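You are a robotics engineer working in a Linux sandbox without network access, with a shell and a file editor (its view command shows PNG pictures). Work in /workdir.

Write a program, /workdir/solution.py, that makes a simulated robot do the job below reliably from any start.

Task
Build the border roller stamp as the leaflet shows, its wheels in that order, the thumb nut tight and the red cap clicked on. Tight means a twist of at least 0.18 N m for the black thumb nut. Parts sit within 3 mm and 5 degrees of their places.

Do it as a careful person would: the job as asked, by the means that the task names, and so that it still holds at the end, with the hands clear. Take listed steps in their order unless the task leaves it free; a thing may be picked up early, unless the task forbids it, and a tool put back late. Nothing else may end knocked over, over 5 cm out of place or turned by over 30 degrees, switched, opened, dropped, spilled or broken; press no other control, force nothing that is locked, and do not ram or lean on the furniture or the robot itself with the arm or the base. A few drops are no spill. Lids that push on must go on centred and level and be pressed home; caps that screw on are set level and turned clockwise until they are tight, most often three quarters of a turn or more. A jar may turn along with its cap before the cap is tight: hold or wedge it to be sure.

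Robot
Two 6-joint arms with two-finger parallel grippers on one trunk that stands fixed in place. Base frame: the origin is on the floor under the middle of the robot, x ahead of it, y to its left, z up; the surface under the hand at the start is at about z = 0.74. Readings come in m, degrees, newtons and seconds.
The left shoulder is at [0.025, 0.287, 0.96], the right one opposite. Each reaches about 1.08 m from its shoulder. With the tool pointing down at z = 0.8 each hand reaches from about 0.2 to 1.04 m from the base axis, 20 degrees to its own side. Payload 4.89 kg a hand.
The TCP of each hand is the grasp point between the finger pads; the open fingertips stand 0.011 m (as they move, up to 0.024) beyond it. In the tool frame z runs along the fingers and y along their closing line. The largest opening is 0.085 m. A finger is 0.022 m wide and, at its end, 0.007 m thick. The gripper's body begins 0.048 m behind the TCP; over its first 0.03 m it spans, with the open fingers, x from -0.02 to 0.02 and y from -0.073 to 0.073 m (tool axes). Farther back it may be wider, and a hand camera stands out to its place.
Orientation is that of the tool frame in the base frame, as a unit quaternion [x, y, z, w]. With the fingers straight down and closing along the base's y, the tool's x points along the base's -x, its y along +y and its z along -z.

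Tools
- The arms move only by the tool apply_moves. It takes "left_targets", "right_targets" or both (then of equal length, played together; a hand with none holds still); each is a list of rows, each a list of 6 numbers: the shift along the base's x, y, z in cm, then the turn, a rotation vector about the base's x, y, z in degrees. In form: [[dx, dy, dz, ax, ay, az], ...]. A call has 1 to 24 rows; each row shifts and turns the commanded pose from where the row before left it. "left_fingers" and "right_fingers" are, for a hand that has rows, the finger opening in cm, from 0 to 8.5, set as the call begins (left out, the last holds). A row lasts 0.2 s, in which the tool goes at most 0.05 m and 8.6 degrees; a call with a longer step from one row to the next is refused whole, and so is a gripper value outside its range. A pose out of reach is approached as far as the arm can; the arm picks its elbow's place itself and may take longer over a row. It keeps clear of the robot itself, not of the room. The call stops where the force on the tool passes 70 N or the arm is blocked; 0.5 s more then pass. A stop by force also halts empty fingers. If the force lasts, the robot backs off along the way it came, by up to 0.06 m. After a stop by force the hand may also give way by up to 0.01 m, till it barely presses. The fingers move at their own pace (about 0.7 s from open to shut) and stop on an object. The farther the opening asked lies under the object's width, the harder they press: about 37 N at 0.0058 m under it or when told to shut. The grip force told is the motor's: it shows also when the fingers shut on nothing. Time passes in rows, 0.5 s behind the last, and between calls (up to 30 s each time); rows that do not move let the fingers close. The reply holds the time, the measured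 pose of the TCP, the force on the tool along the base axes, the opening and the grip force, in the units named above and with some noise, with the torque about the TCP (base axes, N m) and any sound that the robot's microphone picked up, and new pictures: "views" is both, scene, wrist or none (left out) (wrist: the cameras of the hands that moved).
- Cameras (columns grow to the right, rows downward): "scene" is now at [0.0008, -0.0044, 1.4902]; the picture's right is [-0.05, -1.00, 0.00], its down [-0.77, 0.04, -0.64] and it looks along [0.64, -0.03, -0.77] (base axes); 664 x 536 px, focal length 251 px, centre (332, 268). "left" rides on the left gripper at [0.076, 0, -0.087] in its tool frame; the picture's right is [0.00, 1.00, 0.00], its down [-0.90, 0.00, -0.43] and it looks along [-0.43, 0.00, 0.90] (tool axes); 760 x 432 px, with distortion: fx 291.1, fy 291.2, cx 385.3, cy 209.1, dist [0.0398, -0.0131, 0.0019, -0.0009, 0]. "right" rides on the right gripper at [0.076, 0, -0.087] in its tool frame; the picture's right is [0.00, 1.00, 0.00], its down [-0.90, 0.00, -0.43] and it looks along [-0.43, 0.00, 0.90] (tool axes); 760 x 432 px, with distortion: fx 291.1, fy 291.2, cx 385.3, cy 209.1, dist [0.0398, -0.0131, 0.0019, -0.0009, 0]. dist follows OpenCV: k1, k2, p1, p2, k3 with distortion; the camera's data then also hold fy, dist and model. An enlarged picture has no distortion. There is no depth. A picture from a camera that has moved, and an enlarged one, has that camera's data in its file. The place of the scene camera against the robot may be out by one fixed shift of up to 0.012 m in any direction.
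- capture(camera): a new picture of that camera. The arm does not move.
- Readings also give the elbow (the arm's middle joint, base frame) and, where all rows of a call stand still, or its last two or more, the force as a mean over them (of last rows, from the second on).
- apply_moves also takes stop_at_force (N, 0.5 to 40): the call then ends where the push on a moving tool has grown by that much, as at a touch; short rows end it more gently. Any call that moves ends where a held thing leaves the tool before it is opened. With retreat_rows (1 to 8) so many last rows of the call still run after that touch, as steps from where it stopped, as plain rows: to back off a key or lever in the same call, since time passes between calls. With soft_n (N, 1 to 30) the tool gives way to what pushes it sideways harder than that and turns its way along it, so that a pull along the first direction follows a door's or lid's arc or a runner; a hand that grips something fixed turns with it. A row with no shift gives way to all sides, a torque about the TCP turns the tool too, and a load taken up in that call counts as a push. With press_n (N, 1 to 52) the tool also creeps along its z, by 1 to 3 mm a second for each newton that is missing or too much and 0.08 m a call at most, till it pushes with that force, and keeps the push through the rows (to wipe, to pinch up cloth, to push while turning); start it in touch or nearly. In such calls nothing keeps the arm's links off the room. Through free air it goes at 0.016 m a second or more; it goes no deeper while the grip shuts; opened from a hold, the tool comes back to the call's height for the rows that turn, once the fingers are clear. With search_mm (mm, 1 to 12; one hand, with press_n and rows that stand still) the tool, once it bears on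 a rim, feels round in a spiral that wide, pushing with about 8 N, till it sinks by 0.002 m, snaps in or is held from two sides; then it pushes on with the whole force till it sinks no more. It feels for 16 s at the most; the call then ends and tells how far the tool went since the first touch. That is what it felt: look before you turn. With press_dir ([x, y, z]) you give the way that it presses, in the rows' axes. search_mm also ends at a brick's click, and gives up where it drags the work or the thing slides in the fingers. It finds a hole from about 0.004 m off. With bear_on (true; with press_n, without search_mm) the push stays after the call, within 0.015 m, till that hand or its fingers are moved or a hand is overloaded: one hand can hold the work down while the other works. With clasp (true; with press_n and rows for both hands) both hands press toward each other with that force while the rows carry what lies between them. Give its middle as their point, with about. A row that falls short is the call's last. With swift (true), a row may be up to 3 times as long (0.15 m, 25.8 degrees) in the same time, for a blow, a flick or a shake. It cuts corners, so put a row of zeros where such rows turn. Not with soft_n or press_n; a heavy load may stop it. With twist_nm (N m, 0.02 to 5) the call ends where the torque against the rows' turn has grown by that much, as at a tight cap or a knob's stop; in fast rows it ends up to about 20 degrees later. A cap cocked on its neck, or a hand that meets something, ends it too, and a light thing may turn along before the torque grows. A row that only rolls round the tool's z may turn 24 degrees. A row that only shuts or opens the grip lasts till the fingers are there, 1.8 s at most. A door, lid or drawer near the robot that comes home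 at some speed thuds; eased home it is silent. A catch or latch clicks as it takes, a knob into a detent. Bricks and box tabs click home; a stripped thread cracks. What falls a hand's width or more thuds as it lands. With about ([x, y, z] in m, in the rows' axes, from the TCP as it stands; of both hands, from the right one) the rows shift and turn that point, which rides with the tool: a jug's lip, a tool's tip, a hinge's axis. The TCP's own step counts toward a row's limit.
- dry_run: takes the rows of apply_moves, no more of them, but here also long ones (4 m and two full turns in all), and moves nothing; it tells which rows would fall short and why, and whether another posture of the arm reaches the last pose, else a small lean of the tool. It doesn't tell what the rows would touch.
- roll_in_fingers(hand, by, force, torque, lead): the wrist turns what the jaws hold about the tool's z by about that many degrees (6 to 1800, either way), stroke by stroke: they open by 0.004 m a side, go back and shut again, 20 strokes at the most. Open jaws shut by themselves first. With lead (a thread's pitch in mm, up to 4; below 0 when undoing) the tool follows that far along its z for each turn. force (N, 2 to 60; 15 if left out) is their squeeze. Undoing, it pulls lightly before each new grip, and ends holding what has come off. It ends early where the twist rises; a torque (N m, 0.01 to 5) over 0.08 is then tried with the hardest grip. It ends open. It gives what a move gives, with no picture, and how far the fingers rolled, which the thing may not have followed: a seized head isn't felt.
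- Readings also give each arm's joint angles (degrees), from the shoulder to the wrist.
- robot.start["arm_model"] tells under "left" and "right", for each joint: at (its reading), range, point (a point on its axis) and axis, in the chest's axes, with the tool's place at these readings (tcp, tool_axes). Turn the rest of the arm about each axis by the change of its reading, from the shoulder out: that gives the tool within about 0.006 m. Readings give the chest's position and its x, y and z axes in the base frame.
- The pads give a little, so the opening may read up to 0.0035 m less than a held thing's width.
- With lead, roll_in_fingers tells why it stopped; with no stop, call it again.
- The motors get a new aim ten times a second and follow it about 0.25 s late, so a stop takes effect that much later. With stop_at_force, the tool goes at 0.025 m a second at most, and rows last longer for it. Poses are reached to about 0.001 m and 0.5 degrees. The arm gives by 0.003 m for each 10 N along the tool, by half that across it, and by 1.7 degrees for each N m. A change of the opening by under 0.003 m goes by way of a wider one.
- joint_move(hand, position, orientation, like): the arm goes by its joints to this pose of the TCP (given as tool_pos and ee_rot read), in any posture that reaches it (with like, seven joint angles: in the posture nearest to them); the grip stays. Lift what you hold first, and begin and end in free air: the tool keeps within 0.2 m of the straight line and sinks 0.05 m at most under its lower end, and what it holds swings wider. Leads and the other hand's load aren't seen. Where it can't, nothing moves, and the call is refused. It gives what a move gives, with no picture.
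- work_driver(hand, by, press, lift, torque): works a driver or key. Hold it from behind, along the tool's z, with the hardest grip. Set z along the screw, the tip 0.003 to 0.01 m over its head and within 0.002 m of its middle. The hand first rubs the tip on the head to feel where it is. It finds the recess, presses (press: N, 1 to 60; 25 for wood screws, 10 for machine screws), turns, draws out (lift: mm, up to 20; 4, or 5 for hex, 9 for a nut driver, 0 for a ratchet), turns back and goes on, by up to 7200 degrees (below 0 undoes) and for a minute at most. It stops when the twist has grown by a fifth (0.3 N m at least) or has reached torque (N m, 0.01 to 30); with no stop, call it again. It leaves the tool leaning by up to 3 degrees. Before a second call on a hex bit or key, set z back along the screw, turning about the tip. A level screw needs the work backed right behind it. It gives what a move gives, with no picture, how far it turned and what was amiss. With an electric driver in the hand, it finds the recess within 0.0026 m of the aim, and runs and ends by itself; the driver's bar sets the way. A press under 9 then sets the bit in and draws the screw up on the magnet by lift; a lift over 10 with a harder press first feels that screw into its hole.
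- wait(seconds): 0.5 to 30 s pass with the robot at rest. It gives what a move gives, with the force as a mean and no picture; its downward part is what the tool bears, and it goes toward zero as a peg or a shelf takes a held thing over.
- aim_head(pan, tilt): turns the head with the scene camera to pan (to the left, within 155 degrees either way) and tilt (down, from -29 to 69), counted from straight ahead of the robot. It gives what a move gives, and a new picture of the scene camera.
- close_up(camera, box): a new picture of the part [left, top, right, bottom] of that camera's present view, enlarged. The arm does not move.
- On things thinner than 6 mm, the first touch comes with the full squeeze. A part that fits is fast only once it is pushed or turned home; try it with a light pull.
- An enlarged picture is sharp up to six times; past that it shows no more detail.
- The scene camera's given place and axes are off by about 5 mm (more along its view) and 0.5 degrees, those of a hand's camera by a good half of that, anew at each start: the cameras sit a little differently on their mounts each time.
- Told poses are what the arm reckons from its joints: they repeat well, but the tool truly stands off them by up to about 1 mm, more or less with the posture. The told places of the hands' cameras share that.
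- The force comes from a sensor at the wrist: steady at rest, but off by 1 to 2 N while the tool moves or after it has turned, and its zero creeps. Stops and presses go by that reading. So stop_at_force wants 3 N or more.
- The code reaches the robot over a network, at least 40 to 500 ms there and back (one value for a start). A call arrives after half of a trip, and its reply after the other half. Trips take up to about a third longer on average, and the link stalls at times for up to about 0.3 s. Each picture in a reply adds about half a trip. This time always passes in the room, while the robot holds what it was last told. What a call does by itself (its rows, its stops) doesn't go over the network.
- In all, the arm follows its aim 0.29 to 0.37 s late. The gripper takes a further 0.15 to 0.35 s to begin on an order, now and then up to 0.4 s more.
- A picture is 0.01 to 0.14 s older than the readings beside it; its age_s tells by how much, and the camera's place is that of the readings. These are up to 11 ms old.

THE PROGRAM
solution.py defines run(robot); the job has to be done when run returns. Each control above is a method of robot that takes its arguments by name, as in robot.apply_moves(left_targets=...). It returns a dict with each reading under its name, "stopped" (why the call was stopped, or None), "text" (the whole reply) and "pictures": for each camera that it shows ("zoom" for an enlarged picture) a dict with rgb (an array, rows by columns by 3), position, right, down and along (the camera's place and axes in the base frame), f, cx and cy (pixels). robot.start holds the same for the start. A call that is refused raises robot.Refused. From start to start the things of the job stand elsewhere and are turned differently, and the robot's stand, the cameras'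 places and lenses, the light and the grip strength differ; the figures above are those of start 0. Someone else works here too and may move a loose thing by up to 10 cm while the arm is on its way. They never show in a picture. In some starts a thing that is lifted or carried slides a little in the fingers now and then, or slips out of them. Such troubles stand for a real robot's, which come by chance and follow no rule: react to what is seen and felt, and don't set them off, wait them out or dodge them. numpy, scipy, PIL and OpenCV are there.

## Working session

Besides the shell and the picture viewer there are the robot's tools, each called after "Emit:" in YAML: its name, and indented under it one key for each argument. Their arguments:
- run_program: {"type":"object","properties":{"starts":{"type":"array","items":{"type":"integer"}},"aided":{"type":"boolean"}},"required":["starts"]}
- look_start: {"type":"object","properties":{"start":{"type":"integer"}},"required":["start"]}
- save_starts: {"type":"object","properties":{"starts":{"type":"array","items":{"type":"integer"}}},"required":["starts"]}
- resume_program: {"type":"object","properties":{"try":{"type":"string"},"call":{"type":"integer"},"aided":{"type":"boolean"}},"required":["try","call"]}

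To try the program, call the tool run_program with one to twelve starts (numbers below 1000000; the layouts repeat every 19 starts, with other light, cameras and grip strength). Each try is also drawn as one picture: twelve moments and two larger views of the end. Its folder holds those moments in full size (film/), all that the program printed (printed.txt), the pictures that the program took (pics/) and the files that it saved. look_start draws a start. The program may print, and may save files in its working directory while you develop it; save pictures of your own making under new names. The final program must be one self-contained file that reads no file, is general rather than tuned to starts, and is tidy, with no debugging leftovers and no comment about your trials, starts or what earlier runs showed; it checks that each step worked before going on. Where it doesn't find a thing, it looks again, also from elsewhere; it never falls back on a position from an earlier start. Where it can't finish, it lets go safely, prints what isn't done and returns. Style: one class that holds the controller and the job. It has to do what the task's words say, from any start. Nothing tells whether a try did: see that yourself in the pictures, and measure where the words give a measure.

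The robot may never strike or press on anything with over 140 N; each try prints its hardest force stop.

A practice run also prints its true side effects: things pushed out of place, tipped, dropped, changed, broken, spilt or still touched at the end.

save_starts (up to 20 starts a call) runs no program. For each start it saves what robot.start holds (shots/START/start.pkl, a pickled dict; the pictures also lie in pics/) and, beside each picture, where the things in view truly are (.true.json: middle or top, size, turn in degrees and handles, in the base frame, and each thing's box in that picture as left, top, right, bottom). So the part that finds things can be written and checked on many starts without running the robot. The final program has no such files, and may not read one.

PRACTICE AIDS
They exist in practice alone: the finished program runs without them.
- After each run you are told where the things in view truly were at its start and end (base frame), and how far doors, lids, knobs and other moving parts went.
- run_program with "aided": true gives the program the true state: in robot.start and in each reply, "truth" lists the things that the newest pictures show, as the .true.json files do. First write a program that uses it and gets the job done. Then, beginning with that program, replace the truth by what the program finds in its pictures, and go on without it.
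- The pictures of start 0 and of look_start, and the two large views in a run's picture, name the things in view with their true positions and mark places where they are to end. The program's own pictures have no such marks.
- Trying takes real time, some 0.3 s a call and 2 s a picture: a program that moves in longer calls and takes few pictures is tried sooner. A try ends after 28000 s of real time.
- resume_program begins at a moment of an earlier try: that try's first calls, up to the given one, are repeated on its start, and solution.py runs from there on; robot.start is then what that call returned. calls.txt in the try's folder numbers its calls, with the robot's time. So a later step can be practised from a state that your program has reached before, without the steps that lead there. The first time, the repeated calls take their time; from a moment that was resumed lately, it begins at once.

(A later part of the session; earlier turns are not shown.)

```bash
cd /workdir && sed -n 1,460p src/f_job.py
```

```text
# ---------------------------------------------------------------------------------- the job

class StampBuilder:
    """Moves the arms, keeps track of the things on the table and builds the stamp.

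    One hand works at a time while the other is parked, except that both are needed for the nut.
    A step that goes wrong raises RuntimeError, and is then tried again from a fresh look.
    """

    def __init__(self, robot):
        self.robot = robot
        self.readings = dict(robot.start)
        self.arms = {hand: arm_of(robot.start, hand) for hand in HANDS}
        self.lenses = {camera: view_of(picture) for camera, picture in robot.start["pictures"].items()}
        self.mounts = {hand: inverse(self.tool(hand)) @ self.lenses[hand].told for hand in HANDS}
        self.corrections = {camera: np.eye(4) for camera in self.lenses}
        self.hand = "right"
        self.board = self.leaflet = None
        self.frame = self.new_thing("frame", "wood")
        self.loose, self.mounted = [], []
        self.held = self.grip = None
        self.snapped = self.tight = False
        self.failures = 0
        self.unreached = {hand: [] for hand in HANDS}

    @staticmethod
    def new_thing(kind, colour, level=0):
        name = f"{colour} {kind}" if colour in HUES else kind
        return SimpleNamespace(name=name, kind=kind, colour=colour, shape=shape_of(kind), pose=None,
                               width=GRIPS[kind][0], seat=SEATS.get(kind, 0) + level * WHEEL_PITCH * UP,
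                               is_tall=kind in ("frame", "roller"), ruled_out=[], on_frame=False)

    # ------------------------------------------------------------------ what is where

    def tool(self, hand):
        return pose_of(self.readings[f"{hand}_tool_pos"],
                       Rotation.from_quat(self.readings[f"{hand}_ee_rot"]).as_matrix())

    def gap(self, hand):
        return self.readings[f"{hand}_finger_gap"]

    def lying(self, but=None):
        """The things on the table whose places are known."""
        return [thing for thing in [self.frame] + self.loose if thing is not but and thing.pose is not None]

    def covers(self, but=None):
        """The posed solids of all that may hide a thing from a camera."""
        return [(self.leaflet, SOLIDS["leaflet"])] + posed(self.lying(but))

    def fixtures(self):
        return ([(self.board, SOLIDS[kind]) for kind in ("table", "walls", "board")]
                + [(self.leaflet, SOLIDS["round the leaflet"])])

    def obstacles(self, but=None):
        return [] if self.leaflet is None else self.fixtures() + posed(self.lying(but))

    def off_board(self, points):
        """How far outside the board's outline some points are."""
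        return outline_distance(SOLIDS["board"][0], carry(inverse(self.board), points)[..., :2])

    def spot_under(self, point):
        return np.r_[point[:2], TABLE_Z if self.off_board(np.r_[point[:2], 0]) > 0 else BOARD_Z]

    def swept_points(self, hand, tool, *gaps):
        """Points of a gripper and of what it holds."""
        points = gripper_points(tool, *gaps)
        if self.held and hand == self.hand:
            return np.vstack([points, carry(tool @ inverse(self.grip), self.held.shape.points)])
        return points

    def free_posture(self, hand, tool):
        """The arm's posture for a pose, if it is in reach and keeps the arm off the room."""
        shunned = any(np.linalg.norm((tool - pose)[:3, 3]) < 0.1 and spin_between(tool, pose) < 12
                      for pose in self.unreached[hand])
        found = reaching(self.arms[hand], tool, 152) if tilt_of(tool) > 124 and not shunned else None
        if found is None or found.links[:, 2].min() < TABLE_Z + 0.1:
            return None
        if self.board is not None and clearance(found.links, [(self.board, SOLIDS["walls"])]) < 0.06:
            return None
        return found

    def can_lower_to(self, hand, tool):
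        lift = min(0.13, BOARD_Z + 0.21 - tool[2, 3])
        return all(self.free_posture(hand, shifted(tool, z * UP)) for z in (0, lift))

    def crowding(self, hand, tool, points, obstacles):
        """A penalty for how near the points come to obstacles; infinite if the pose can't be taken."""
        room = clearance(points, obstacles)
        if room < 2 * MM or clearance(points + 0.13 * UP, obstacles) < 0.014 or not self.can_lower_to(hand, tool):
            return np.inf
        return 2 * max(0.0, 7 - room / MM)

    # ------------------------------------------------------------------ moving

    def command(self, hand, rows, gap=None, **options):
        """Plays rows with one hand; gives the reason if they were cut short."""
        rows = np.round(rows, 3).tolist()
        if gap is not None:
            options[f"{hand}_fingers"] = round(float(np.clip(100 * gap, 0, 8.5)), 2)
        for first in range(0, len(rows), 24):
            reply = self.robot.apply_moves(**{f"{hand}_targets": rows[first:first + 24]}, **options)
            self.readings.update(reply)
            self.snapped |= any(sound in str(reply.get("heard")) for sound in ("snap", "click"))
            if self.held and ("left the tool" in str(reply["stopped"]) or not self.grips(self.held)):
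                lost = self.held
                self.let_go(self.hand, lost.width)
                raise RuntimeError(f"the {lost.name} slipped out of the fingers")
            if reply["stopped"]:
                return reply["stopped"]
        return None

    def grips(self, thing, hand=None):
        hand = hand or self.hand
        return abs(self.gap(hand) - thing.width) < 4.5 * MM and self.readings[f"{hand}_grip_force"] > 5

    def move(self, hand, path, gap=None, tolerance=2.5 * MM, stride=0.049):
        """Goes through poses in free air, and corrects what the arm falls short of the last."""
        for _ in range(3):
            stopped = self.command(hand, rows_along([self.tool(hand), *path], stride) + STILL, gap)
            if stopped and (len(path) > 1 or "left the tool" not in stopped):
                raise RuntimeError(f"the {hand} arm was {stopped}")
            path, tool = path[-1:], self.tool(hand)
            miss = np.hypot(np.linalg.norm((tool - path[0])[:3, 3]), 0.6 * MM * spin_between(tool, path[0]))
            if miss < tolerance:
                return
        if miss > 3 * MM:
            self.unreached[hand] += path
            raise RuntimeError(f"the {hand} arm does not get to its place")

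    def leg(self, hand, start, goal, gaps, other_tool):
        """Poses that lead up, across and down to a goal, clear of all things and the other arm."""
        arm = self.arms[hand]
        ends = [reaching(arm, start), self.free_posture(hand, goal)]
        other = reaching(self.arms[OTHER[hand]], other_tool)
        if not all(ends):
            return None
        angles = np.linspace(ends[0].angles, ends[1].angles, 9)
        turning = sum(spin_between(posture(arm, a).tool, posture(arm, b).tool)
                      for a, b in zip(angles, angles[1:]))
        count = int(max(np.linalg.norm((goal - start)[:2, 3]) / 0.046, turning / 7.8)) + 2
        across = [pose_of(place, posture(arm, a).tool[:3, :3]) for place, a in zip(
            np.linspace(start[:3, 3], goal[:3, 3], count), np.linspace(angles[0], angles[-1], count))]
        clouds = [self.swept_points(hand, pose, *gaps) - 0.011 * UP for pose in across]
        obstacles = self.obstacles() + [(other_tool, SOLIDS["round a hand"])]
        for floor in BOARD_Z + np.arange(0.028 if self.held is self.frame else 0.108, 0.3, 0.02):
            lifts = [max(0.0, floor - cloud[:, 2].min()) * UP for cloud in clouds]
            if all(clearance(cloud + lift, obstacles) > 0.012 for cloud, lift in zip(clouds, lifts)):
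                path = list(map(shifted, across, lifts))
                postures = [self.free_posture(hand, pose) for pose in path[::-3]]
                if all(found and (not other or cdist(found.links, other.links).min() > 0.16)
                       for found in postures):
                    rising = path[:1] if lifts[0].any() else []
                    return rising + path + ([path[-1], goal] if lifts[-1].any() else [])
        return None

    def route(self, hand, start, goal, gaps, other_tool):
        """Poses that lead to a goal: directly, or else by way of places where the arm has more room."""
        def roomy(pose):
            lift = BOARD_Z + 0.13 - self.swept_points(hand, pose, *gaps)[:, 2].min()
            return shifted(pose, (np.clip(pose[0, 3], 0.52, 0.7) - pose[0, 3], 0, max(lift, 0.0)))

        for stops in ([], [roomy(start), roomy(goal)], [roomy(start), self.parked(hand), roomy(goal)]):
            legs = [self.leg(hand, a, b, gaps, other_tool) for a, b in zip([start] + stops, stops + [goal])]
            if all(legs):
                return sum(legs, [])
        return None

    def gets_to(self, hand, goal, gap):
        """Whether a hand has a way to a goal when both hands are parked."""
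        return bool(self.route(hand, self.parked(hand), goal, [gap], self.parked(OTHER[hand])))

    def way_to(self, hand, goal, gap=None):
        gaps = [self.gap(hand)] + ([] if gap is None else [gap])
        return self.route(hand, self.tool(hand), goal, gaps, self.tool(OTHER[hand]))

    def travel(self, hand, goal, gap=None, tolerance=2.5 * MM):
        path = self.way_to(hand, goal, gap)
        if path is None:
            raise RuntimeError(f"the {hand} arm has no clear way")
        self.move(hand, path, gap, tolerance, stride=0.025 if self.held is self.frame else 0.049)

    def lower(self, hand, z, stride=5 * MM, force=6):
        """Goes straight down to a height unless it touches something; gives how far it is short of it."""
        tool = self.tool(hand)
        rows = rows_along([tool, shifted(tool, (z - tool[2, 3]) * UP)], stride)
        self.command(hand, rows, stop_at_force=force)
        return self.tool(hand)[2, 3] - z

    def rise(self, hand):
        """Goes straight up till the gripper and what it holds are above everything on the table."""
        tool = self.tool(hand)
        lift = BOARD_Z + 0.12 - self.swept_points(hand, tool, self.gap(hand))[:, 2].min()
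        if lift > 3 * MM:
            self.move(hand, [shifted(tool, lift * UP)], stride=0.02)

    def let_go(self, hand, gap):
        if hand == self.hand:
            self.held = None
        self.command(hand, STILL * 2, gap)

    @staticmethod
    def parked(hand):
        return pose_of((0.33, 0.33 * SIDE[hand], 1.1), FINGERS_DOWN)

    def park(self, hand):
        if np.linalg.norm((self.tool(hand) - self.parked(hand))[:3, 3]) > 0.01:
            self.travel(hand, self.parked(hand), tolerance=0.01)

    def change_to(self, hand):
        self.park(OTHER[hand])
        self.hand = hand

    # ------------------------------------------------------------------ looking

    def picture(self, camera, points=None, margin=0.0):
        """A new view from a camera, enlarged round some points if any are given."""
        if points is None:
            return view_of(self.robot.capture(camera=camera)["pictures"][camera], self.corrections[camera])
        lens = self.lenses[camera]
        if camera in HANDS:
            lens.pose = self.tool(camera) @ self.mounts[camera] @ self.corrections[camera]
        size, pixels = np.array(lens.rgb.shape[1::-1]), project(lens, points)
        span = np.ptp(pixels, axis=0) + 2 * margin / pixel_size(lens, points.mean(0))
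        half = size / 2 * np.clip((span / size).max(), 1 / 6, 0.95)
        middle = np.clip((pixels.min(0) + pixels.max(0)) / 2, half, size - half)
        reply = self.robot.close_up(camera=camera, box=np.r_[middle - half, middle + half].astype(int).tolist())
        return view_of(reply["pictures"]["zoom"], self.corrections[camera])

    def aimed_at(self, thing, view, camera):
        """A copy of a view in which the fingers and all other known things count as covers."""
        eye = view.pose[:3, 3]
        covers = [(shifted(pose, 0.012 * (eye - pose[:3, 3])), solids) for pose, solids in self.covers(thing)]
        if camera in HANDS:
            tool = view.told @ inverse(self.mounts[camera])
            covers.append((tool, gripper(round(self.gap(camera) / MM)).solids))
            if self.held:
                covers.append((tool @ inverse(self.grip), self.held.shape.solids))
        return SimpleNamespace(**{**vars(view), "covers": covers})

    def look_at(self, thing, margin=0.012):
        points = carry(thing.pose, thing.shape.points)
        return self.aimed_at(thing, self.picture(self.hand, points, margin), self.hand)

    def note_pose(self, thing, pose, doubt=4.5 * MM):
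        """Keeps a measured pose, set flat on the surface below it if it is nearly so."""
        if tilt_of(pose) < np.clip(np.degrees(2.5 * MM / max(thing.shape.size)), 1.2, 7):
            pose = levelled(pose, thing.shape.middle)
        points = carry(inverse(self.board) @ pose, thing.shape.points)
        outside = [outline_distance(solid, points[:, :2]) for solid in SOLIDS["board"]]
        levels = [solid[6] for solid, distances in zip(SOLIDS["board"], outside) if distances.min() < 3 * MM]
        levels += [0.0] if outside[0].max() > -3 * MM else []
        drop = min(np.array(levels) - points[:, 2].min(), key=abs)
        thing.pose = shifted(pose, drop * UP) if drop > -doubt else pose

    def refresh(self, thing, views, radius=0.02):
        """Measures a thing anew near its known place; tells whether it was found there."""
        pose, support = fit(thing.shape, thing.pose, views, (5, 5, 5, 5, 5, 4), 3 * MM)
        if support < 0.78 and support * plausibility(thing, pose, views[0]) < 0.65:
            pose, support = search(thing, views, self.spot_under(middle_of(thing)), radius)
        if support > 0.55:
            self.note_pose(thing, pose)
        return support > 0.55

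    def table_area(self):
        low, high = self.board[:2, 3] + np.array([(-0.385, -0.58), (0.37, 0.58)])
        return np.maximum(low, (0.26, -1.0)), high

    def scan(self, view, camera, low, high):
        """Looks through an area of a view for all things whose places aren't known, large ones first."""
        spots = {}
        for thing in sorted([self.frame] + self.loose, key=lambda thing: -max(thing.shape.size)):
            if thing.pose is not None or thing is self.held or thing.on_frame:
                continue
            aimed = self.aimed_at(thing, view, camera)
            if thing.name not in spots:
                spots[thing.name] = list(itertools.islice(likely_spots(thing, aimed, low, high), 10))
            best = None, 0.55
            for xy in list(spots[thing.name]):
                pose, support = search(thing, [aimed], self.spot_under(xy), 0.012)
                doubts = sum(np.linalg.norm(xy - place[:2]) < 0.02 for place in thing.ruled_out)
                doubts += support > 0 and thing.kind == "bridge" and tilt_of(pose) > 30
                if support - 0.12 * doubts > best[1] and (low < xy).all() and (xy < high).all():
                    best = pose, support - 0.12 * doubts
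                if best[1] > 0.78:
                    spots[thing.name] = [other for other in spots[thing.name] if other is not xy]
                    break
            if best[0] is not None:
                self.note_pose(thing, best[0], doubt=0.015)

    def survey(self):
        """Looks for the missing things with the head camera."""
        self.park(self.hand)
        low, high = self.table_area()
        size = (high - low) / (2, 3)
        corners = np.array(list(itertools.product((0, 1), repeat=2)))
        tiles = [self.picture("scene", with_z(low + (tile + corners) * size, BOARD_Z), 0.02)
                 for tile in itertools.product(range(2), range(3))]
        self.scan(top_view(tiles, low, high + (0.1, 0.0)), "scene", low, high)

    def seek(self, thing):
        """Finds a missing thing with the head camera, or else with the hands' cameras from above."""
        self.survey()
        for y, x in itertools.product((0.12, 0.33, -0.12, -0.33), (0.08, -0.2)):
            if thing.pose is not None:
                return
            spot = carry(self.board, (x, y, 0))
            hand = "left" if spot[1] > 0 else "right"
            self.change_to(hand)
            path = self.way_to(hand, pose_of(spot + (-0.06, 0, 0.26), FINGERS_DOWN), 0.085)
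            if path:
                self.move(hand, path, 0.085)
                low, high = np.clip([spot[:2] - 0.2, spot[:2] + 0.2], *self.table_area())
                self.scan(self.picture(hand), hand, low, high)
        if thing.pose is None:
            raise RuntimeError(f"the {thing.name} is nowhere to be seen")

    def read_leaflet(self):
        """Finds the board and the leaflet, and lists the parts in the leaflet's order."""
        for head in (None, (0, 50), (0, 40)):
            if head:
                self.robot.aim_head(pan=head[0], tilt=head[1])
            self.lenses["scene"] = self.picture("scene")
            board = find_board(top_view([self.lenses["scene"]], (0.3, -0.6), (1.1, 0.6)))
            if board is None:
                continue
            stand = list(itertools.product((0.17, 0.36), (-0.32, 0.32), (0.0, 0.28)))
            view = self.picture("scene", carry(board, stand))
            leaflet = find_leaflet(view, board)
            order = None if leaflet is None else read_wheel_order(view, leaflet)
            if order:
                break
        else:
            raise RuntimeError("the leaflet could not be read")
        self.board, self.leaflet = board, leaflet
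        for level, colour in enumerate(order):
            self.loose += [self.new_thing("wheel", colour, level), self.new_thing("spacer", "grey", level)]
        self.loose[-1:] = itertools.starmap(self.new_thing, (
            ("roller", "black"), ("bridge", "grey"), ("nut", "black"), ("cap", "red")))

    def calibrate(self, hand):
        """Finds how a hand's camera truly sits, by looking at one wheel from several sides."""
        self.change_to(hand)
        handy = HANDY + (0, 0.12 * SIDE[hand], 0)
        wheels = [thing for thing in self.lying() if thing.kind == "wheel"]
        for wheel in sorted(wheels, key=lambda wheel: np.linalg.norm(middle_of(wheel) - handy)):
            told, sightings, place = [], [], middle_of(wheel)
            for yaw, pitch, *sight in CALIBRATION_VIEWS:
                rotation = turn(UP, yaw * SIDE[hand]) @ turn((0, 1, 0), pitch) @ FINGERS_DOWN
                position = place - rotation @ carry(self.mounts[hand], sight)
                position[2] = max(position[2], BOARD_Z + 0.14)
                path = self.way_to(hand, pose_of(position, rotation))
                if path is None:
                    continue
                self.move(hand, path)
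                radius = 0.018 if told else 0.04
                view = self.picture(hand, place[None], radius + 0.022)
                pose, support = search(wheel, [view], self.spot_under(place), radius)
                if support > 0.68:
                    pose = fit(wheel.shape, pose, [view], (20, 20, 1, 9, 9, 9))[0]
                    told.append(view.told)
                    sightings.append(carry(inverse(view.told) @ pose, wheel.shape.size[2] * UP))
                    place = place if len(told) > 1 else carry(pose, wheel.shape.middle)
            if len(told) >= 5:
                correction, miss = camera_correction(told, sightings)
                if miss < 0.9 * MM:
                    self.corrections[hand] = correction
                    return
        raise RuntimeError(f"the {hand} camera could not be calibrated")

    def align_head(self):
        """Measures the board with a hand's camera, and corrects what the head camera has told."""
        self.travel(self.hand, pose_of(carry(self.board, (-0.1, 0.05 * SIDE[self.hand], 0.28)), FINGERS_DOWN))
        board, support = fit(shape_of("board"), self.board, [self.picture(self.hand)],
                             (0.01, 0.01, 2, 20, 20, 0.01), 25 * MM)
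        if support > 0.5:
            fix, head = board @ inverse(self.board), self.lenses["scene"].told
            self.corrections["scene"] = inverse(head) @ fix @ head
            self.board, self.leaflet = board, fix @ self.leaflet
            for thing in self.lying():
                thing.pose = fix @ thing.pose

    def hover_over(self, thing):
        """Takes the working hand to where its camera has a free view of a thing, from above if it can."""
        hand, points, place = self.hand, carry(thing.pose, thing.shape.points), middle_of(thing)
        height = max(BOARD_Z + 0.145, points[:, 2].max() + 0.08) - place[2]
        outwards = np.cross(place - self.arms[hand].points[0], UP)

        def cost(tool):
            eye = carry(tool, self.mounts[hand][:3, 3])
            unseen = sum(hidden(carry(inverse(pose), points), carry(inverse(pose), eye), solids, 5 * MM).mean()
                         for pose, solids in self.covers(but=thing))
            return 900 * unseen + 20 * (180 - tilt_of(tool)) + spin_between(self.tool(hand), tool)

        rotations = [turn(outwards, lean) @ turn(UP, yaw) @ FINGERS_DOWN
                     for lean in (0, 18, -18, 35) for yaw in range(0, 360, 15)]
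        tools = [pose_of(place + rotation[:, 2] * height / rotation[2, 2], rotation) for rotation in rotations]
        for tool in sorted(tools, key=cost):
            clear = clearance(gripper_points(tool, 0.085), self.obstacles()) > 0.012
            path = clear and self.free_posture(hand, tool) and self.way_to(hand, tool, thing.width + 0.014)
            if path:
                return self.move(hand, path, thing.width + 0.014)
        raise RuntimeError(f"the {hand} hand does not get over the {thing.name}")

    def locate(self, thing):
        """Measures a thing and its surroundings from above; gives the view of it."""
        self.hover_over(thing)
        view = self.look_at(thing, 0.02)
        pose, support = search(thing, [view], self.spot_under(middle_of(thing)), 0.02)
        if support < 0.6:
            thing.ruled_out.append(middle_of(thing))
            thing.pose = None
            raise RuntimeError(f"the {thing.name} is not where it was seen")
        self.note_pose(thing, pose)
        wide = self.picture(self.hand)
        self.board = fit(shape_of("board"), self.board, [self.aimed_at(None, wide, self.hand)],
                         (0.01, 0.01, 0.3, 2, 2, 0.01), 4 * MM)[0]
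        for other in self.lying(but=thing):
            points, aimed = carry(other.pose, other.shape.points), self.aimed_at(other, wide, self.hand)
            near = np.linalg.norm(points - middle_of(thing), axis=1).min() < (0.2 if other.is_tall else 0.07)
            missing = near and covered(aimed, points).mean() < 0.2 and not self.refresh(other, [aimed])
            if missing and other.is_tall:
                other.pose = None
                raise RuntimeError(f"the {other.name} is not where it was seen")
        return view

    # ------------------------------------------------------------------ picking and setting down

    def plan_grasp(self, hand, thing):
        """The best pose in which a hand can take a thing, its width there and the opening; or None."""
        pose, depth, options = thing.pose, GRIPS[thing.kind][3], []
        if thing.shape.is_round:
            side = unit(np.cross(UP, pose[:3, 2])) if 1 < tilt_of(pose) < 179 else self.board[:3, 1]
            side = unit(side - pose[:3, 2] * (side @ pose[:3, 2]))
            pose = pose_of(pose[:3, 3], np.c_[np.cross(side, pose[:3, 2]), side, pose[:3, 2]])
        yaws = range(0, 360, {"frame": 180, "bridge": 90}.get(thing.kind, 15))
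        for yaw, pitch in itertools.product(yaws, range(-135, 136, 15)):
            tool, width = pose @ grip_pose(thing.kind, yaw, pitch), grip_width(thing.kind, yaw)
            lean, roll = 180 - tilt_of(tool), abs(90 - angle_between(tool[:3, 1], UP))
            if lean > 55 or roll > 22 or not self.can_lower_to(hand, tool):
                continue
            cost = (1.2 * abs(pitch) + 40 * (abs(pitch) > 50) + 0.01 * lean ** 2 + 0.3 * roll
                    + 0.02 * spin_between(self.tool(hand), tool) + 400 * width)
            for aside, shy, play in itertools.product((0, -4, 4, -7, 7), (0, 0.3, 0.6, 0.9), (14, 8)):
                options.append((cost + abs(aside) + 6 * shy + 12 * shy ** 2 + (14 - play) / 6,
                                tool @ pose_of((aside * MM, 0, -shy * depth)), width, width + play * MM))
        others, everything = self.obstacles(but=thing), self.obstacles()

        def penalty(tool, width, gap):
            if clearance(gripper_points(tool, width), others) < MM:
                return np.inf
            return self.crowding(hand, tool, gripper_points(tool, gap), everything)

        return cheapest(options, penalty)

    def choose_hand(self, thing):
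        """Changes to the hand nearer to a thing, unless it can't take it or has failed twice."""
        place = middle_of(thing)
```

```bash
cd /workdir && sed -n 461,910p src/f_job.py
```

```text
        def distance(hand):
            away = np.linalg.norm((place - self.arms[hand].points[0])[:2])
            return away + (hand == self.hand) * (1.0 if self.failures in (2, 5) else -0.15)

        def can_take(hand):
            plan = self.plan_grasp(hand, thing)
            return plan and self.gets_to(hand, plan[0], plan[2])

        hands = sorted(HANDS, key=distance)
        self.change_to(next(filter(can_take, hands), min(HANDS, key=lambda hand: -SIDE[hand] * place[1])))

    def make_room(self, thing):
        """Moves away the nearest of the things that may keep the fingers from a thing."""
        def distance(other):
            apart = cdist(carry(thing.pose, thing.shape.points), carry(other.pose, other.shape.points)).min()
            return apart / (3 if other.is_tall else 1)

        for other in sorted(self.lying(but=thing), key=distance):
            if distance(other) < 0.03 and any(self.plan_grasp(hand, other) for hand in HANDS):
                self.pick(other)
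                return self.set_down()

    def pick(self, thing):
        self.choose_hand(thing)
        hand, views = self.hand, [self.locate(thing)]
        for _ in range(3):
            plan = self.plan_grasp(hand, thing)
            if plan is None:
                self.make_room(thing)
                thing.pose = None if self.failures > 1 else thing.pose
                raise RuntimeError(f"the fingers do not get at the {thing.name}")
            (tool, thing.width, gap), before = plan, thing.pose
            self.travel(hand, shifted(tool, 0.04 * UP), gap)
            views = [self.look_at(thing), views[-1]]
            if not self.refresh(thing, views) or fit(thing.shape, thing.pose, views[:1], (3,) * 6)[1] < 0.45:
                thing.pose = None
                raise RuntimeError(f"the {thing.name} has moved")
            shift = middle_of(thing) - carry(before, thing.shape.middle)
            if np.linalg.norm(shift) < 2 * MM and angle_between(before[:3, 2], thing.pose[:3, 2]) < 5:
                break
        tool = shifted(tool, shift)
        rows = rows_along([self.tool(hand), shifted(tool, 0.03 * UP), tool], 5 * MM)
        if self.command(hand, rows, stop_at_force=6):
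            if self.tool(hand)[2, 3] > tool[2, 3] + 4 * MM:
                for other in self.lying(but=self.frame):
                    other.pose = None
                raise RuntimeError(f"something is in the way of the fingers at the {thing.name}")
            self.command(hand, [(0, 0, 0.15 + 100 * (fingertip(thing.width) - fingertip(gap)), 0, 0, 0)])
        self.command(hand, STILL * 2, 0.0)
        if not self.grips(thing):
            self.let_go(hand, gap)
            raise RuntimeError(f"the fingers missed the {thing.name}")
        self.held, in_hand, thing.pose = thing, inverse(self.tool(hand)) @ thing.pose, None
        self.grip = inverse(between_fingers(thing, in_hand))

    def measure_grip(self):
        """Sees how the held part really sits between the fingers."""
        hand, shape, expected = self.hand, self.held.shape, inverse(self.grip)
        view = self.picture(hand, carry(self.tool(hand) @ expected, shape.points), 0.008)
        view.pose = self.mounts[hand] @ self.corrections[hand]
        view.covers = [(np.eye(4), gripper(round(self.gap(hand) / MM)).solids)]
        pose, support = fit(shape, expected, [view], (0.1, 0.1, 0.3, 3, 1, 0.7))
        pivot = carry(expected, (0, 0, GRIPS[shape.kind][2]))
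        for pitch, x, z in itertools.product((0, -12, 12), (0, -5, 5), (0, -4, 4)):
            guess = shifted(turned_about(expected, pivot, turn((0, 1, 0), pitch)), (x * MM, 0, z * MM))
            slid, share = fit(shape, guess, [view], (2, 8, 0.5, 4, 1, 3))
            share -= 0.005 * spin_between(expected, slid)
            if share > support + 0.04:
                pose, support = slid, share
        if support < 0.45:
            raise RuntimeError(f"the {self.held.name} does not show between the fingers")
        self.grip = inverse(pose)

    def is_free_place(self, thing, pose, room):
        """Whether a thing would lie flat there, with that much room all round it."""
        points = carry(pose, thing.shape.points)
        outside = self.off_board(points)
        if outside.min() < 0.015 and outside.max() > -0.005:
            return False
        others = posed(self.lying(but=thing)) + [(self.board, SOLIDS["board"][1:])]
        tall = posed(other for other in self.lying(but=thing) if other.is_tall)
        return all(clearance(with_z(points[:, :2], z + 2 * MM), obstacles) > least
                   for z in (TABLE_Z, BOARD_Z) for obstacles, least in ((others, room), (tall, 2 * room)))

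    def release_pose(self, pose):
        """The tool's pose with the held thing in a resting pose, raised if it would hit the ground."""
        tool, ground = pose @ self.grip, carry(pose, self.held.shape.points)[:, 2].min()
        lowest = gripper_points(tool, self.held.width)[:, 2].min()
        return shifted(tool, max(0.0, ground + 1.2 * MM - lowest) * UP)

    def resting_penalty(self, pose):
        """How awkward it is to leave the held thing in a pose and to go on from there."""
        hand, thing, obstacles = self.hand, self.held, self.obstacles()
        if not self.is_free_place(thing, pose, 0.03 if thing is self.frame else 0.045):
            return np.inf
        tools = [self.release_pose(pose)]
        if thing.shape.is_round:
            axis, place = pose[:3, 2], carry(pose, GRIPS[thing.kind][2] * UP)
            x, z = unit(np.array([UP - axis, -UP - axis])) if tilt_of(pose) > 45 else FINGERS_DOWN[::2]
            tools.append(pose_of(place - 0.035 * z, np.c_[x, np.cross(z, x), z]))
        penalty = sum(self.crowding(hand, tool, gripper_points(tool, thing.width + 0.012), obstacles)
                      for tool in tools)
        return np.inf if penalty < np.inf and thing is self.frame and not self.suits_work(pose) else penalty

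    def set_down(self):
        """Puts the held thing on a free place nearby: upright, if the grip allows it, else on its side."""
        hand, thing, now = self.hand, self.held, self.tool(self.hand)
        here = carry(now @ inverse(self.grip), thing.shape.middle) if self.failures < 3 else HANDY
        low, high = self.table_area()
        grid = level_grid(np.maximum(low + (0.1, 0.2), (0.42, -1.0)), high - (0.27, 0.2), 0.025, 0.0)
        spots = [self.spot_under(spot) for spot in grid.reshape(-1, 3)]
        tilts = [0] + [90, -90] * thing.shape.is_round + [10, -10, 20, -20] * (thing.kind in ("nut", "cap"))
        options = []
        for yaw, tilt in itertools.product(range(0, 360, 15), tilts):
            pose = resting_pose(thing.shape, turn(UP, yaw) @ turn((0, 1, 0), tilt), np.zeros(3))
            tool = pose @ self.grip
            if tilt_of(tool) > 125:
                cost = abs(tilt) + 5 * (self.release_pose(pose) - tool)[2, 3] / MM + 0.1 * spin_between(now, tool)
                options += [(cost + 100 * np.linalg.norm((spot - here)[:2]), shifted(pose, spot))
                            for spot in spots]
        plan = cheapest(options, self.resting_penalty)
        if plan is None:
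            raise RuntimeError(f"there is no place for the {thing.name}")
        tool = self.release_pose(*plan)
        self.travel(hand, shifted(tool, 0.025 * UP))
        if self.lower(hand, tool[2, 3], 2.5 * MM) > 8 * MM:
            for other in self.lying(but=self.frame):
                other.pose = None
            raise RuntimeError(f"something lies where the {thing.name} was to go")
        self.let_go(hand, thing.width + 0.012)
        thing.pose = plan[0]

    # ------------------------------------------------------------------ the frame's place

    def plan_hold(self, frame, turner):
        """The pose in which the other hand holds the handle while one turns the nut, or None."""
        holder = OTHER[turner]
        turning = frame @ pose_of(SEATS["nut"]) @ grip_pose("nut", 0, 0)
        gap = self.frame.width + 0.014
        lasting = self.fixtures() + posed(thing for thing in self.lying() if thing.kind == "cap")
        for lean, side, x in itertools.product((30, 45, 20), (1, -1), (0.065, 0.045)):
            tool = frame @ pose_of((x, 0, 4 * MM)) @ grip_pose("frame", 90 - 90 * side, side * lean)
            if (self.crowding(holder, tool, gripper_points(tool, gap, self.frame.width), lasting) < np.inf
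                    and self.route(holder, self.parked(holder), tool, [gap], turning)):
                return tool
        return None

    def suits_work(self, frame):
        """Whether the frame would stand firmly in that pose, where both hands can work on it."""
        xy, normals = outline(SOLIDS["frame"][1], 5 * MM)
        outside = self.off_board(carry(frame, with_z(xy - 4 * MM * normals, 0.0))) > 0
        if tilt_of(frame) > 0.1 or frame[2, 3] > BOARD_Z + MM or outside.any() != outside.all():
            return False

        def can_work(hand, yaw):
            tools = [frame @ pose_of((0.02, 0, 0.09), turn(UP, yaw) @ FINGERS_DOWN) @ pose_of((x, 0, 0))
                     for x in (-0.07, 0.04)]
            return all(self.crowding(hand, tool, gripper_points(tool, 0.065), self.fixtures()) == 0
                       and self.gets_to(hand, shifted(tool, 0.135 * UP), 0.085) for tool in tools)

        return (all(can_work(hand, 0) or can_work(hand, 180) for hand in HANDS)
                and any(self.plan_hold(frame, hand) is not None for hand in HANDS))

    def prepare_frame(self):
        """Measures the frame, and moves it if it is tilted, overhangs or is hard to reach."""
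        for _ in range(3):
            self.choose_hand(self.frame)
            self.locate(self.frame)
            if self.suits_work(self.frame.pose):
                return
            self.pick(self.frame)
            self.set_down()
        raise RuntimeError("the frame finds no good place")

    # ------------------------------------------------------------------ fitting the parts

    def measure_frame(self, covers=()):
        """Measures the frame's axles from close by; gives the view of them."""
        frame = self.frame
        points = carry(frame.pose, frame.shape.points[frame.shape.points[:, 0] < NECK[0]])
        view = self.aimed_at(frame, self.picture(self.hand, points, 0.006), self.hand)
        view.covers += covers
        slack = (0.4, 0.4, 4, 5, 5, 2)
        pose, support = fit(frame.shape, frame.pose, [view], slack, 4 * MM)
        if support < 0.6 and self.refresh(frame, [view]):
            pose, support = fit(frame.shape, frame.pose, [view], slack)
        if support < 0.5 or tilt_of(pose) > 2:
            frame.pose = None
            raise RuntimeError("the frame has moved")
        self.note_pose(frame, levelled(pose, SEATS["bridge"]))
        return view

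    def plan_fit(self, part):
        """The held part's pose on the frame at which the fingers can open: as low as the hand gets."""
        hand, obstacles, now = self.hand, self.obstacles(), self.tool(self.hand)
        lifts = [0, 1, 2, 3] + list(range(4, round(88 - part.seat[2] / MM), 4))
        options = []
        for yaw, lift in itertools.product(range(0, 360, 15 if part.shape.is_round else 180), lifts):
            place = pose_of(part.seat + lift * MM * UP, turn(UP, yaw))
            tool = self.frame.pose @ place @ self.grip
            options.append((lift + 0.1 * abs((yaw + 90) % 180 - 90) + 0.02 * spin_between(now, tool), place, tool))

        def penalty(_, tool):
            if not self.free_posture(hand, shifted(self.lookout(tool), 0.015 * UP)):
                return np.inf
            return self.crowding(hand, tool, gripper_points(tool, part.width, part.width + 0.01), obstacles)

        straight = tilt_of(self.grip) > (172 if part.kind in ("nut", "cap") else 160)
        plan = cheapest(options, penalty) if straight else None
        if plan is None:
            raise RuntimeError(f"the {part.name} must be gripped anew")
        return plan[0]

    def lookout(self, tool):
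        """A pose above and behind a pose at the frame, from which the camera sees the axles."""
        lift = self.frame.pose[2, 3] + 0.124 - self.swept_points(self.hand, tool, self.gap(self.hand))[:, 2].min()
        return shifted(tool, lift * UP - 0.032 * unit(tool[:3, 0] * (1, 1, 0)))

    def slide_on(self, part):
        """Lines the held part up over its axle and lowers it, feeling for the way where it catches."""
        hand, place = self.hand, self.plan_fit(part)
        self.travel(hand, self.lookout(self.frame.pose @ place @ self.grip))
        expected = self.grip
        self.measure_grip()
        if spin_between(expected, self.grip) > 3 or np.linalg.norm((expected - self.grip)[:3, 3]) > 3 * MM:
            place = self.plan_fit(part)
            self.travel(hand, self.lookout(self.frame.pose @ place @ self.grip))
        self.measure_frame()
        goal = self.frame.pose @ place @ self.grip
        tip, past = ENTRIES[part.kind] - place[2, 3]
        over = shifted(goal, (self.tool(hand)[2, 3] - goal[2, 3]) * UP)
        part.on_frame = True
        self.move(hand, [over, over, shifted(goal, (tip + 4 * MM) * UP)], tolerance=0.7 * MM, stride=0.02)
        for searches in itertools.count():
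            if self.lower(hand, goal[2, 3] + past, 1.5 * MM, 4) < 2.2 * MM:
                break
            if searches == 2:
                raise RuntimeError(f"the {part.name} does not go on")
            self.command(hand, STILL * 3, press_n=6, search_mm=3, press_dir=[0, 0, -1])
        if part.kind != "nut":
            self.lower(hand, goal[2, 3] + MM, force=4)

    def height_over_seat(self, part, expected):
        """How far above its seat a part sits; looks from more sides if that is more than expected."""
        hand, start = self.hand, self.tool(self.hand)
        self.rise(hand)
        above = self.frame.pose @ pose_of(part.seat)
        tools = [self.lookout(above @ pose_of(rotation=turn(UP, yaw) @ FINGERS_DOWN)) for yaw in range(0, 360, 90)]
        height = None
        for tool in sorted(tools, key=lambda tool: spin_between(start, tool))[:3]:
            path = self.way_to(hand, tool)
            if path is None:
                continue
            self.move(hand, path)
            view = self.measure_frame([(self.frame.pose @ pose_of(part.seat), part.shape.solids)])
            view.covers[-1] = (self.frame.pose, self.frame.shape.solids)
            best = 0.5
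            for z in np.arange(0, 0.11 - part.seat[2], 4 * MM):
                guess = self.frame.pose @ pose_of(part.seat + z * UP)
                pose, support = fit(part.shape, guess, [view], (2, 2, 1, 0.3, 0.3, 3), 1.5 * MM)
                support *= min(1.0, colour_share(part, pose, view) / 0.5)
                if support > best:
                    best, height = support + 0.05, z + (pose - guess)[2, 3]
            if height is not None and height < expected:
                break
        if height is None:
            part.on_frame = False
            raise RuntimeError(f"the {part.name} is not on its axle")
        return height

    def press_down(self, part, height, force):
        """Pushes a part along its axle with the fingertips."""
        hand, gap = self.hand, 0.002 if part.kind == "cap" else 0.014
        top = part.seat + (height + part.shape.size[2] + fingertip(gap)) * UP
        tools = [self.frame.pose @ pose_of(top, turn(UP, yaw) @ FINGERS_DOWN) for yaw in (0, 180)]
        tool = min(tools, key=lambda tool: spin_between(self.tool(hand), tool))
        self.travel(hand, shifted(tool, max(0.135 - top[2], 6 * MM) * UP), gap, tolerance=MM)
        self.lower(hand, max(tool[2, 3] - height, self.frame.pose[2, 3] + 0.064), 2 * MM, 8)
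        self.press(force)

    def press(self, force):
        """Bears down with a force for a moment, and eases off again."""
        self.command(self.hand, STILL * 8, press_n=force)
        self.command(self.hand, STILL * 6, press_n=1)

    # ------------------------------------------------------------------ the nut

    def round_nut(self, nut, lift=0.0):
        """The working hand's pose, upright and turned as it is, with the fingertips beside the nut."""
        rotation = self.tool(self.hand)[:3, :3]
        place = nut.seat + (5.5 * MM + fingertip(nut.width) + lift) * UP
        return pose_of(carry(self.frame.pose, place), swing(rotation[:, 2], -UP) @ rotation)

    def take_nut(self, nut, angle, gap):
        """Opens the hand, turns it back far enough for a clockwise stroke, and shuts it on the nut."""
        hand = self.hand
        self.let_go(hand, nut.width + 0.01)
        back = max(0.0, angle + 10 - self.readings[f"{hand} joints allow a turn about the tool's z of"][0])
        count = int(back / 23) + 1
        self.command(hand, [(0, 0, 0, 0, 0, back / count)] * count)
        self.move(hand, [self.round_nut(nut)], tolerance=MM)
        self.command(hand, STILL * 2, gap)
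        if abs(self.gap(hand) - nut.width) > 4.5 * MM:
            raise RuntimeError("the nut is not between the fingers")

    def resists(self, nut, angle):
        """Turns the nut slowly with the hardest grip; if it resists as a tight one does, a little more."""
        self.take_nut(nut, angle + 24, 0.0)
        stopped = self.command(self.hand, screw_rows(angle, 3), twist_nm=min(TIGHT_NM, self.slip_twist()))
        if stopped:
            self.command(self.hand, screw_rows(20, 2) + screw_rows(2, 1))
        return bool(stopped)

    def slip_twist(self):
        return SLIP_NM_PER_N * max(15.0, self.readings[f"{self.hand}_grip_force"])

    def run_nut_down(self, nut, height):
        """Spins the nut down with a light grip, and tries whether it is tight once it may be.

        A weak hand ends with fast strokes: fingers that slip fast twist harder than slow ones.
        """
        for stroke in range(1, 11):
            self.take_nut(nut, 320, nut.width - 4 * MM)
            self.command(self.hand, [(0, 0, -0.12, 0, 0, 0)] + screw_rows(320, 20))
            may_be_down = stroke * THREAD_PITCH > min(height, 6.5 * MM)
            if may_be_down and self.resists(nut, 72) and self.resists(nut, 30):
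                break
        else:
            raise RuntimeError("the nut does not get tight")
        for _ in range(3 if self.slip_twist() < 1.4 * TIGHT_NM else 0):
            self.take_nut(nut, 290, 0.0)
            self.command(self.hand, [(0, 0, 0, 0, 0, -angle) for angle in [24] * 11 + [12, 6, 2]])
        self.tight = True

    def tighten(self, nut):
        """Turns the nut with one hand while the other holds the handle."""
        plans = [(hand, self.plan_hold(self.frame.pose, hand)) for hand in (self.hand, OTHER[self.hand])]
        turner, hold = next((plan for plan in plans if plan[1] is not None), plans[0])
        if hold is None:
            self.prepare_frame()
            raise RuntimeError("the handle could not be held")
        holder, gap = OTHER[turner], self.frame.width + 0.014
        self.change_to(turner)
        height = self.height_over_seat(nut, 0.009)
        self.move(turner, [self.round_nut(nut, 0.026)], nut.width + 0.012, MM)
        if self.lower(turner, self.round_nut(nut)[2, 3]) > 3 * MM:
            raise RuntimeError("the fingers do not get round the nut")
        try:
            self.travel(holder, shifted(hold, 0.03 * UP), gap, tolerance=1.5 * MM)
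            self.lower(holder, hold[2, 3])
            self.command(turner, STILL * 2, 0.0)
            self.command(holder, STILL * 2, 0.0)
            if not self.grips(self.frame, holder):
                raise RuntimeError("the fingers missed the handle")
            self.run_nut_down(nut, height)
        finally:
            self.let_go(turner, nut.width + 0.012)
            self.let_go(holder, gap)
            self.park(holder)

    # ------------------------------------------------------------------ the steps

    def install(self, part):
        """Puts one part in its place on the frame, and checks that it sits there."""
        if not part.on_frame:
            self.snapped = False
            self.pick(part)
            self.slide_on(part)
            if part.kind == "cap":
                self.press(18)
            self.let_go(self.hand, part.width + 0.01)
        if part.kind == "nut" and not self.tight:
            self.tighten(part)
        height = self.height_over_seat(part, HOME)
        if height > HOME and part.kind == "nut":
            self.tight = False
        elif height > HOME or (part.kind == "cap" and not self.snapped):
            self.press_down(part, height, 28 if part.kind == "cap" else 8)
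            height = self.height_over_seat(part, HOME)
        if height > HOME or (part.kind == "cap" and not self.snapped and self.failures < 2):
            raise RuntimeError(f"the {part.name} is not home")
        self.mounted.append(self.loose.pop(0))
        self.frame.shape = shape_of("frame", self.mounted)

    def recover(self, thing):
        """Gets back to empty hands, with a thing and everything tall known to be in sight."""
        if self.held:
            self.held.on_frame = False
        self.rise(self.hand)
        frame_lost = self.frame.pose is None and self.held is not self.frame
        needed = [other for other in [self.frame] + self.loose
                  if not other.on_frame and (other is thing or other.is_tall)]
        if self.held:
            if any(other.pose is None and other is not self.held for other in needed):
                self.survey()
            self.set_down()
        for other in needed:
            if other.pose is None:
                self.seek(other)
        if thing is not self.frame and (frame_lost or self.failures == 4):
            self.prepare_frame()

    def keep_trying(self, step, thing):
        self.unreached = {hand: [] for hand in HANDS}
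        for self.failures in itertools.count():
            try:
                if self.failures or any(other.pose is None for other in [self.frame] + self.loose):
                    self.recover(thing)
                return step()
            except (RuntimeError, self.robot.Refused) as trouble:
                if self.failures == 9 or self.readings["time_s"] > PATIENCE_S:
                    raise
                print(f"Trying again: {trouble}.")

    def prepare(self):
        for hand in HANDS:
            self.park(hand)
        self.read_leaflet()
        self.survey()
        calibrations = [functools.partial(self.calibrate, hand) for hand in HANDS]
        for step in calibrations + [self.align_head, self.prepare_frame]:
            self.keep_trying(step, self.frame)

    def withdraw(self):
        """Sets down what is still held, and takes both hands away from the table."""
        steps = [lambda: self.rise(self.hand), lambda: self.held and self.set_down()]
        for step in steps + [functools.partial(self.park, hand) for hand in (OTHER[self.hand], self.hand)]:
            try:
                step()
            except (RuntimeError, self.robot.Refused) as trouble:
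                print(f"While withdrawing: {trouble}.")

    def run(self):
        try:
            self.prepare()
            for part in list(self.loose):
                self.keep_trying(functools.partial(self.install, part), part)
            print("The stamp is built and the thumb nut is tight.",
                  "The cap clicked on." if self.snapped else "The cap is pressed on, but no click was heard.")
        except (RuntimeError, self.robot.Refused) as trouble:
            missing = ", ".join(part.name for part in self.loose) or "everything"
            print(f"Stopped, as {trouble}. Not fitted: {missing}.")
        self.withdraw()


def run(robot):
    StampBuilder(robot).run()
```

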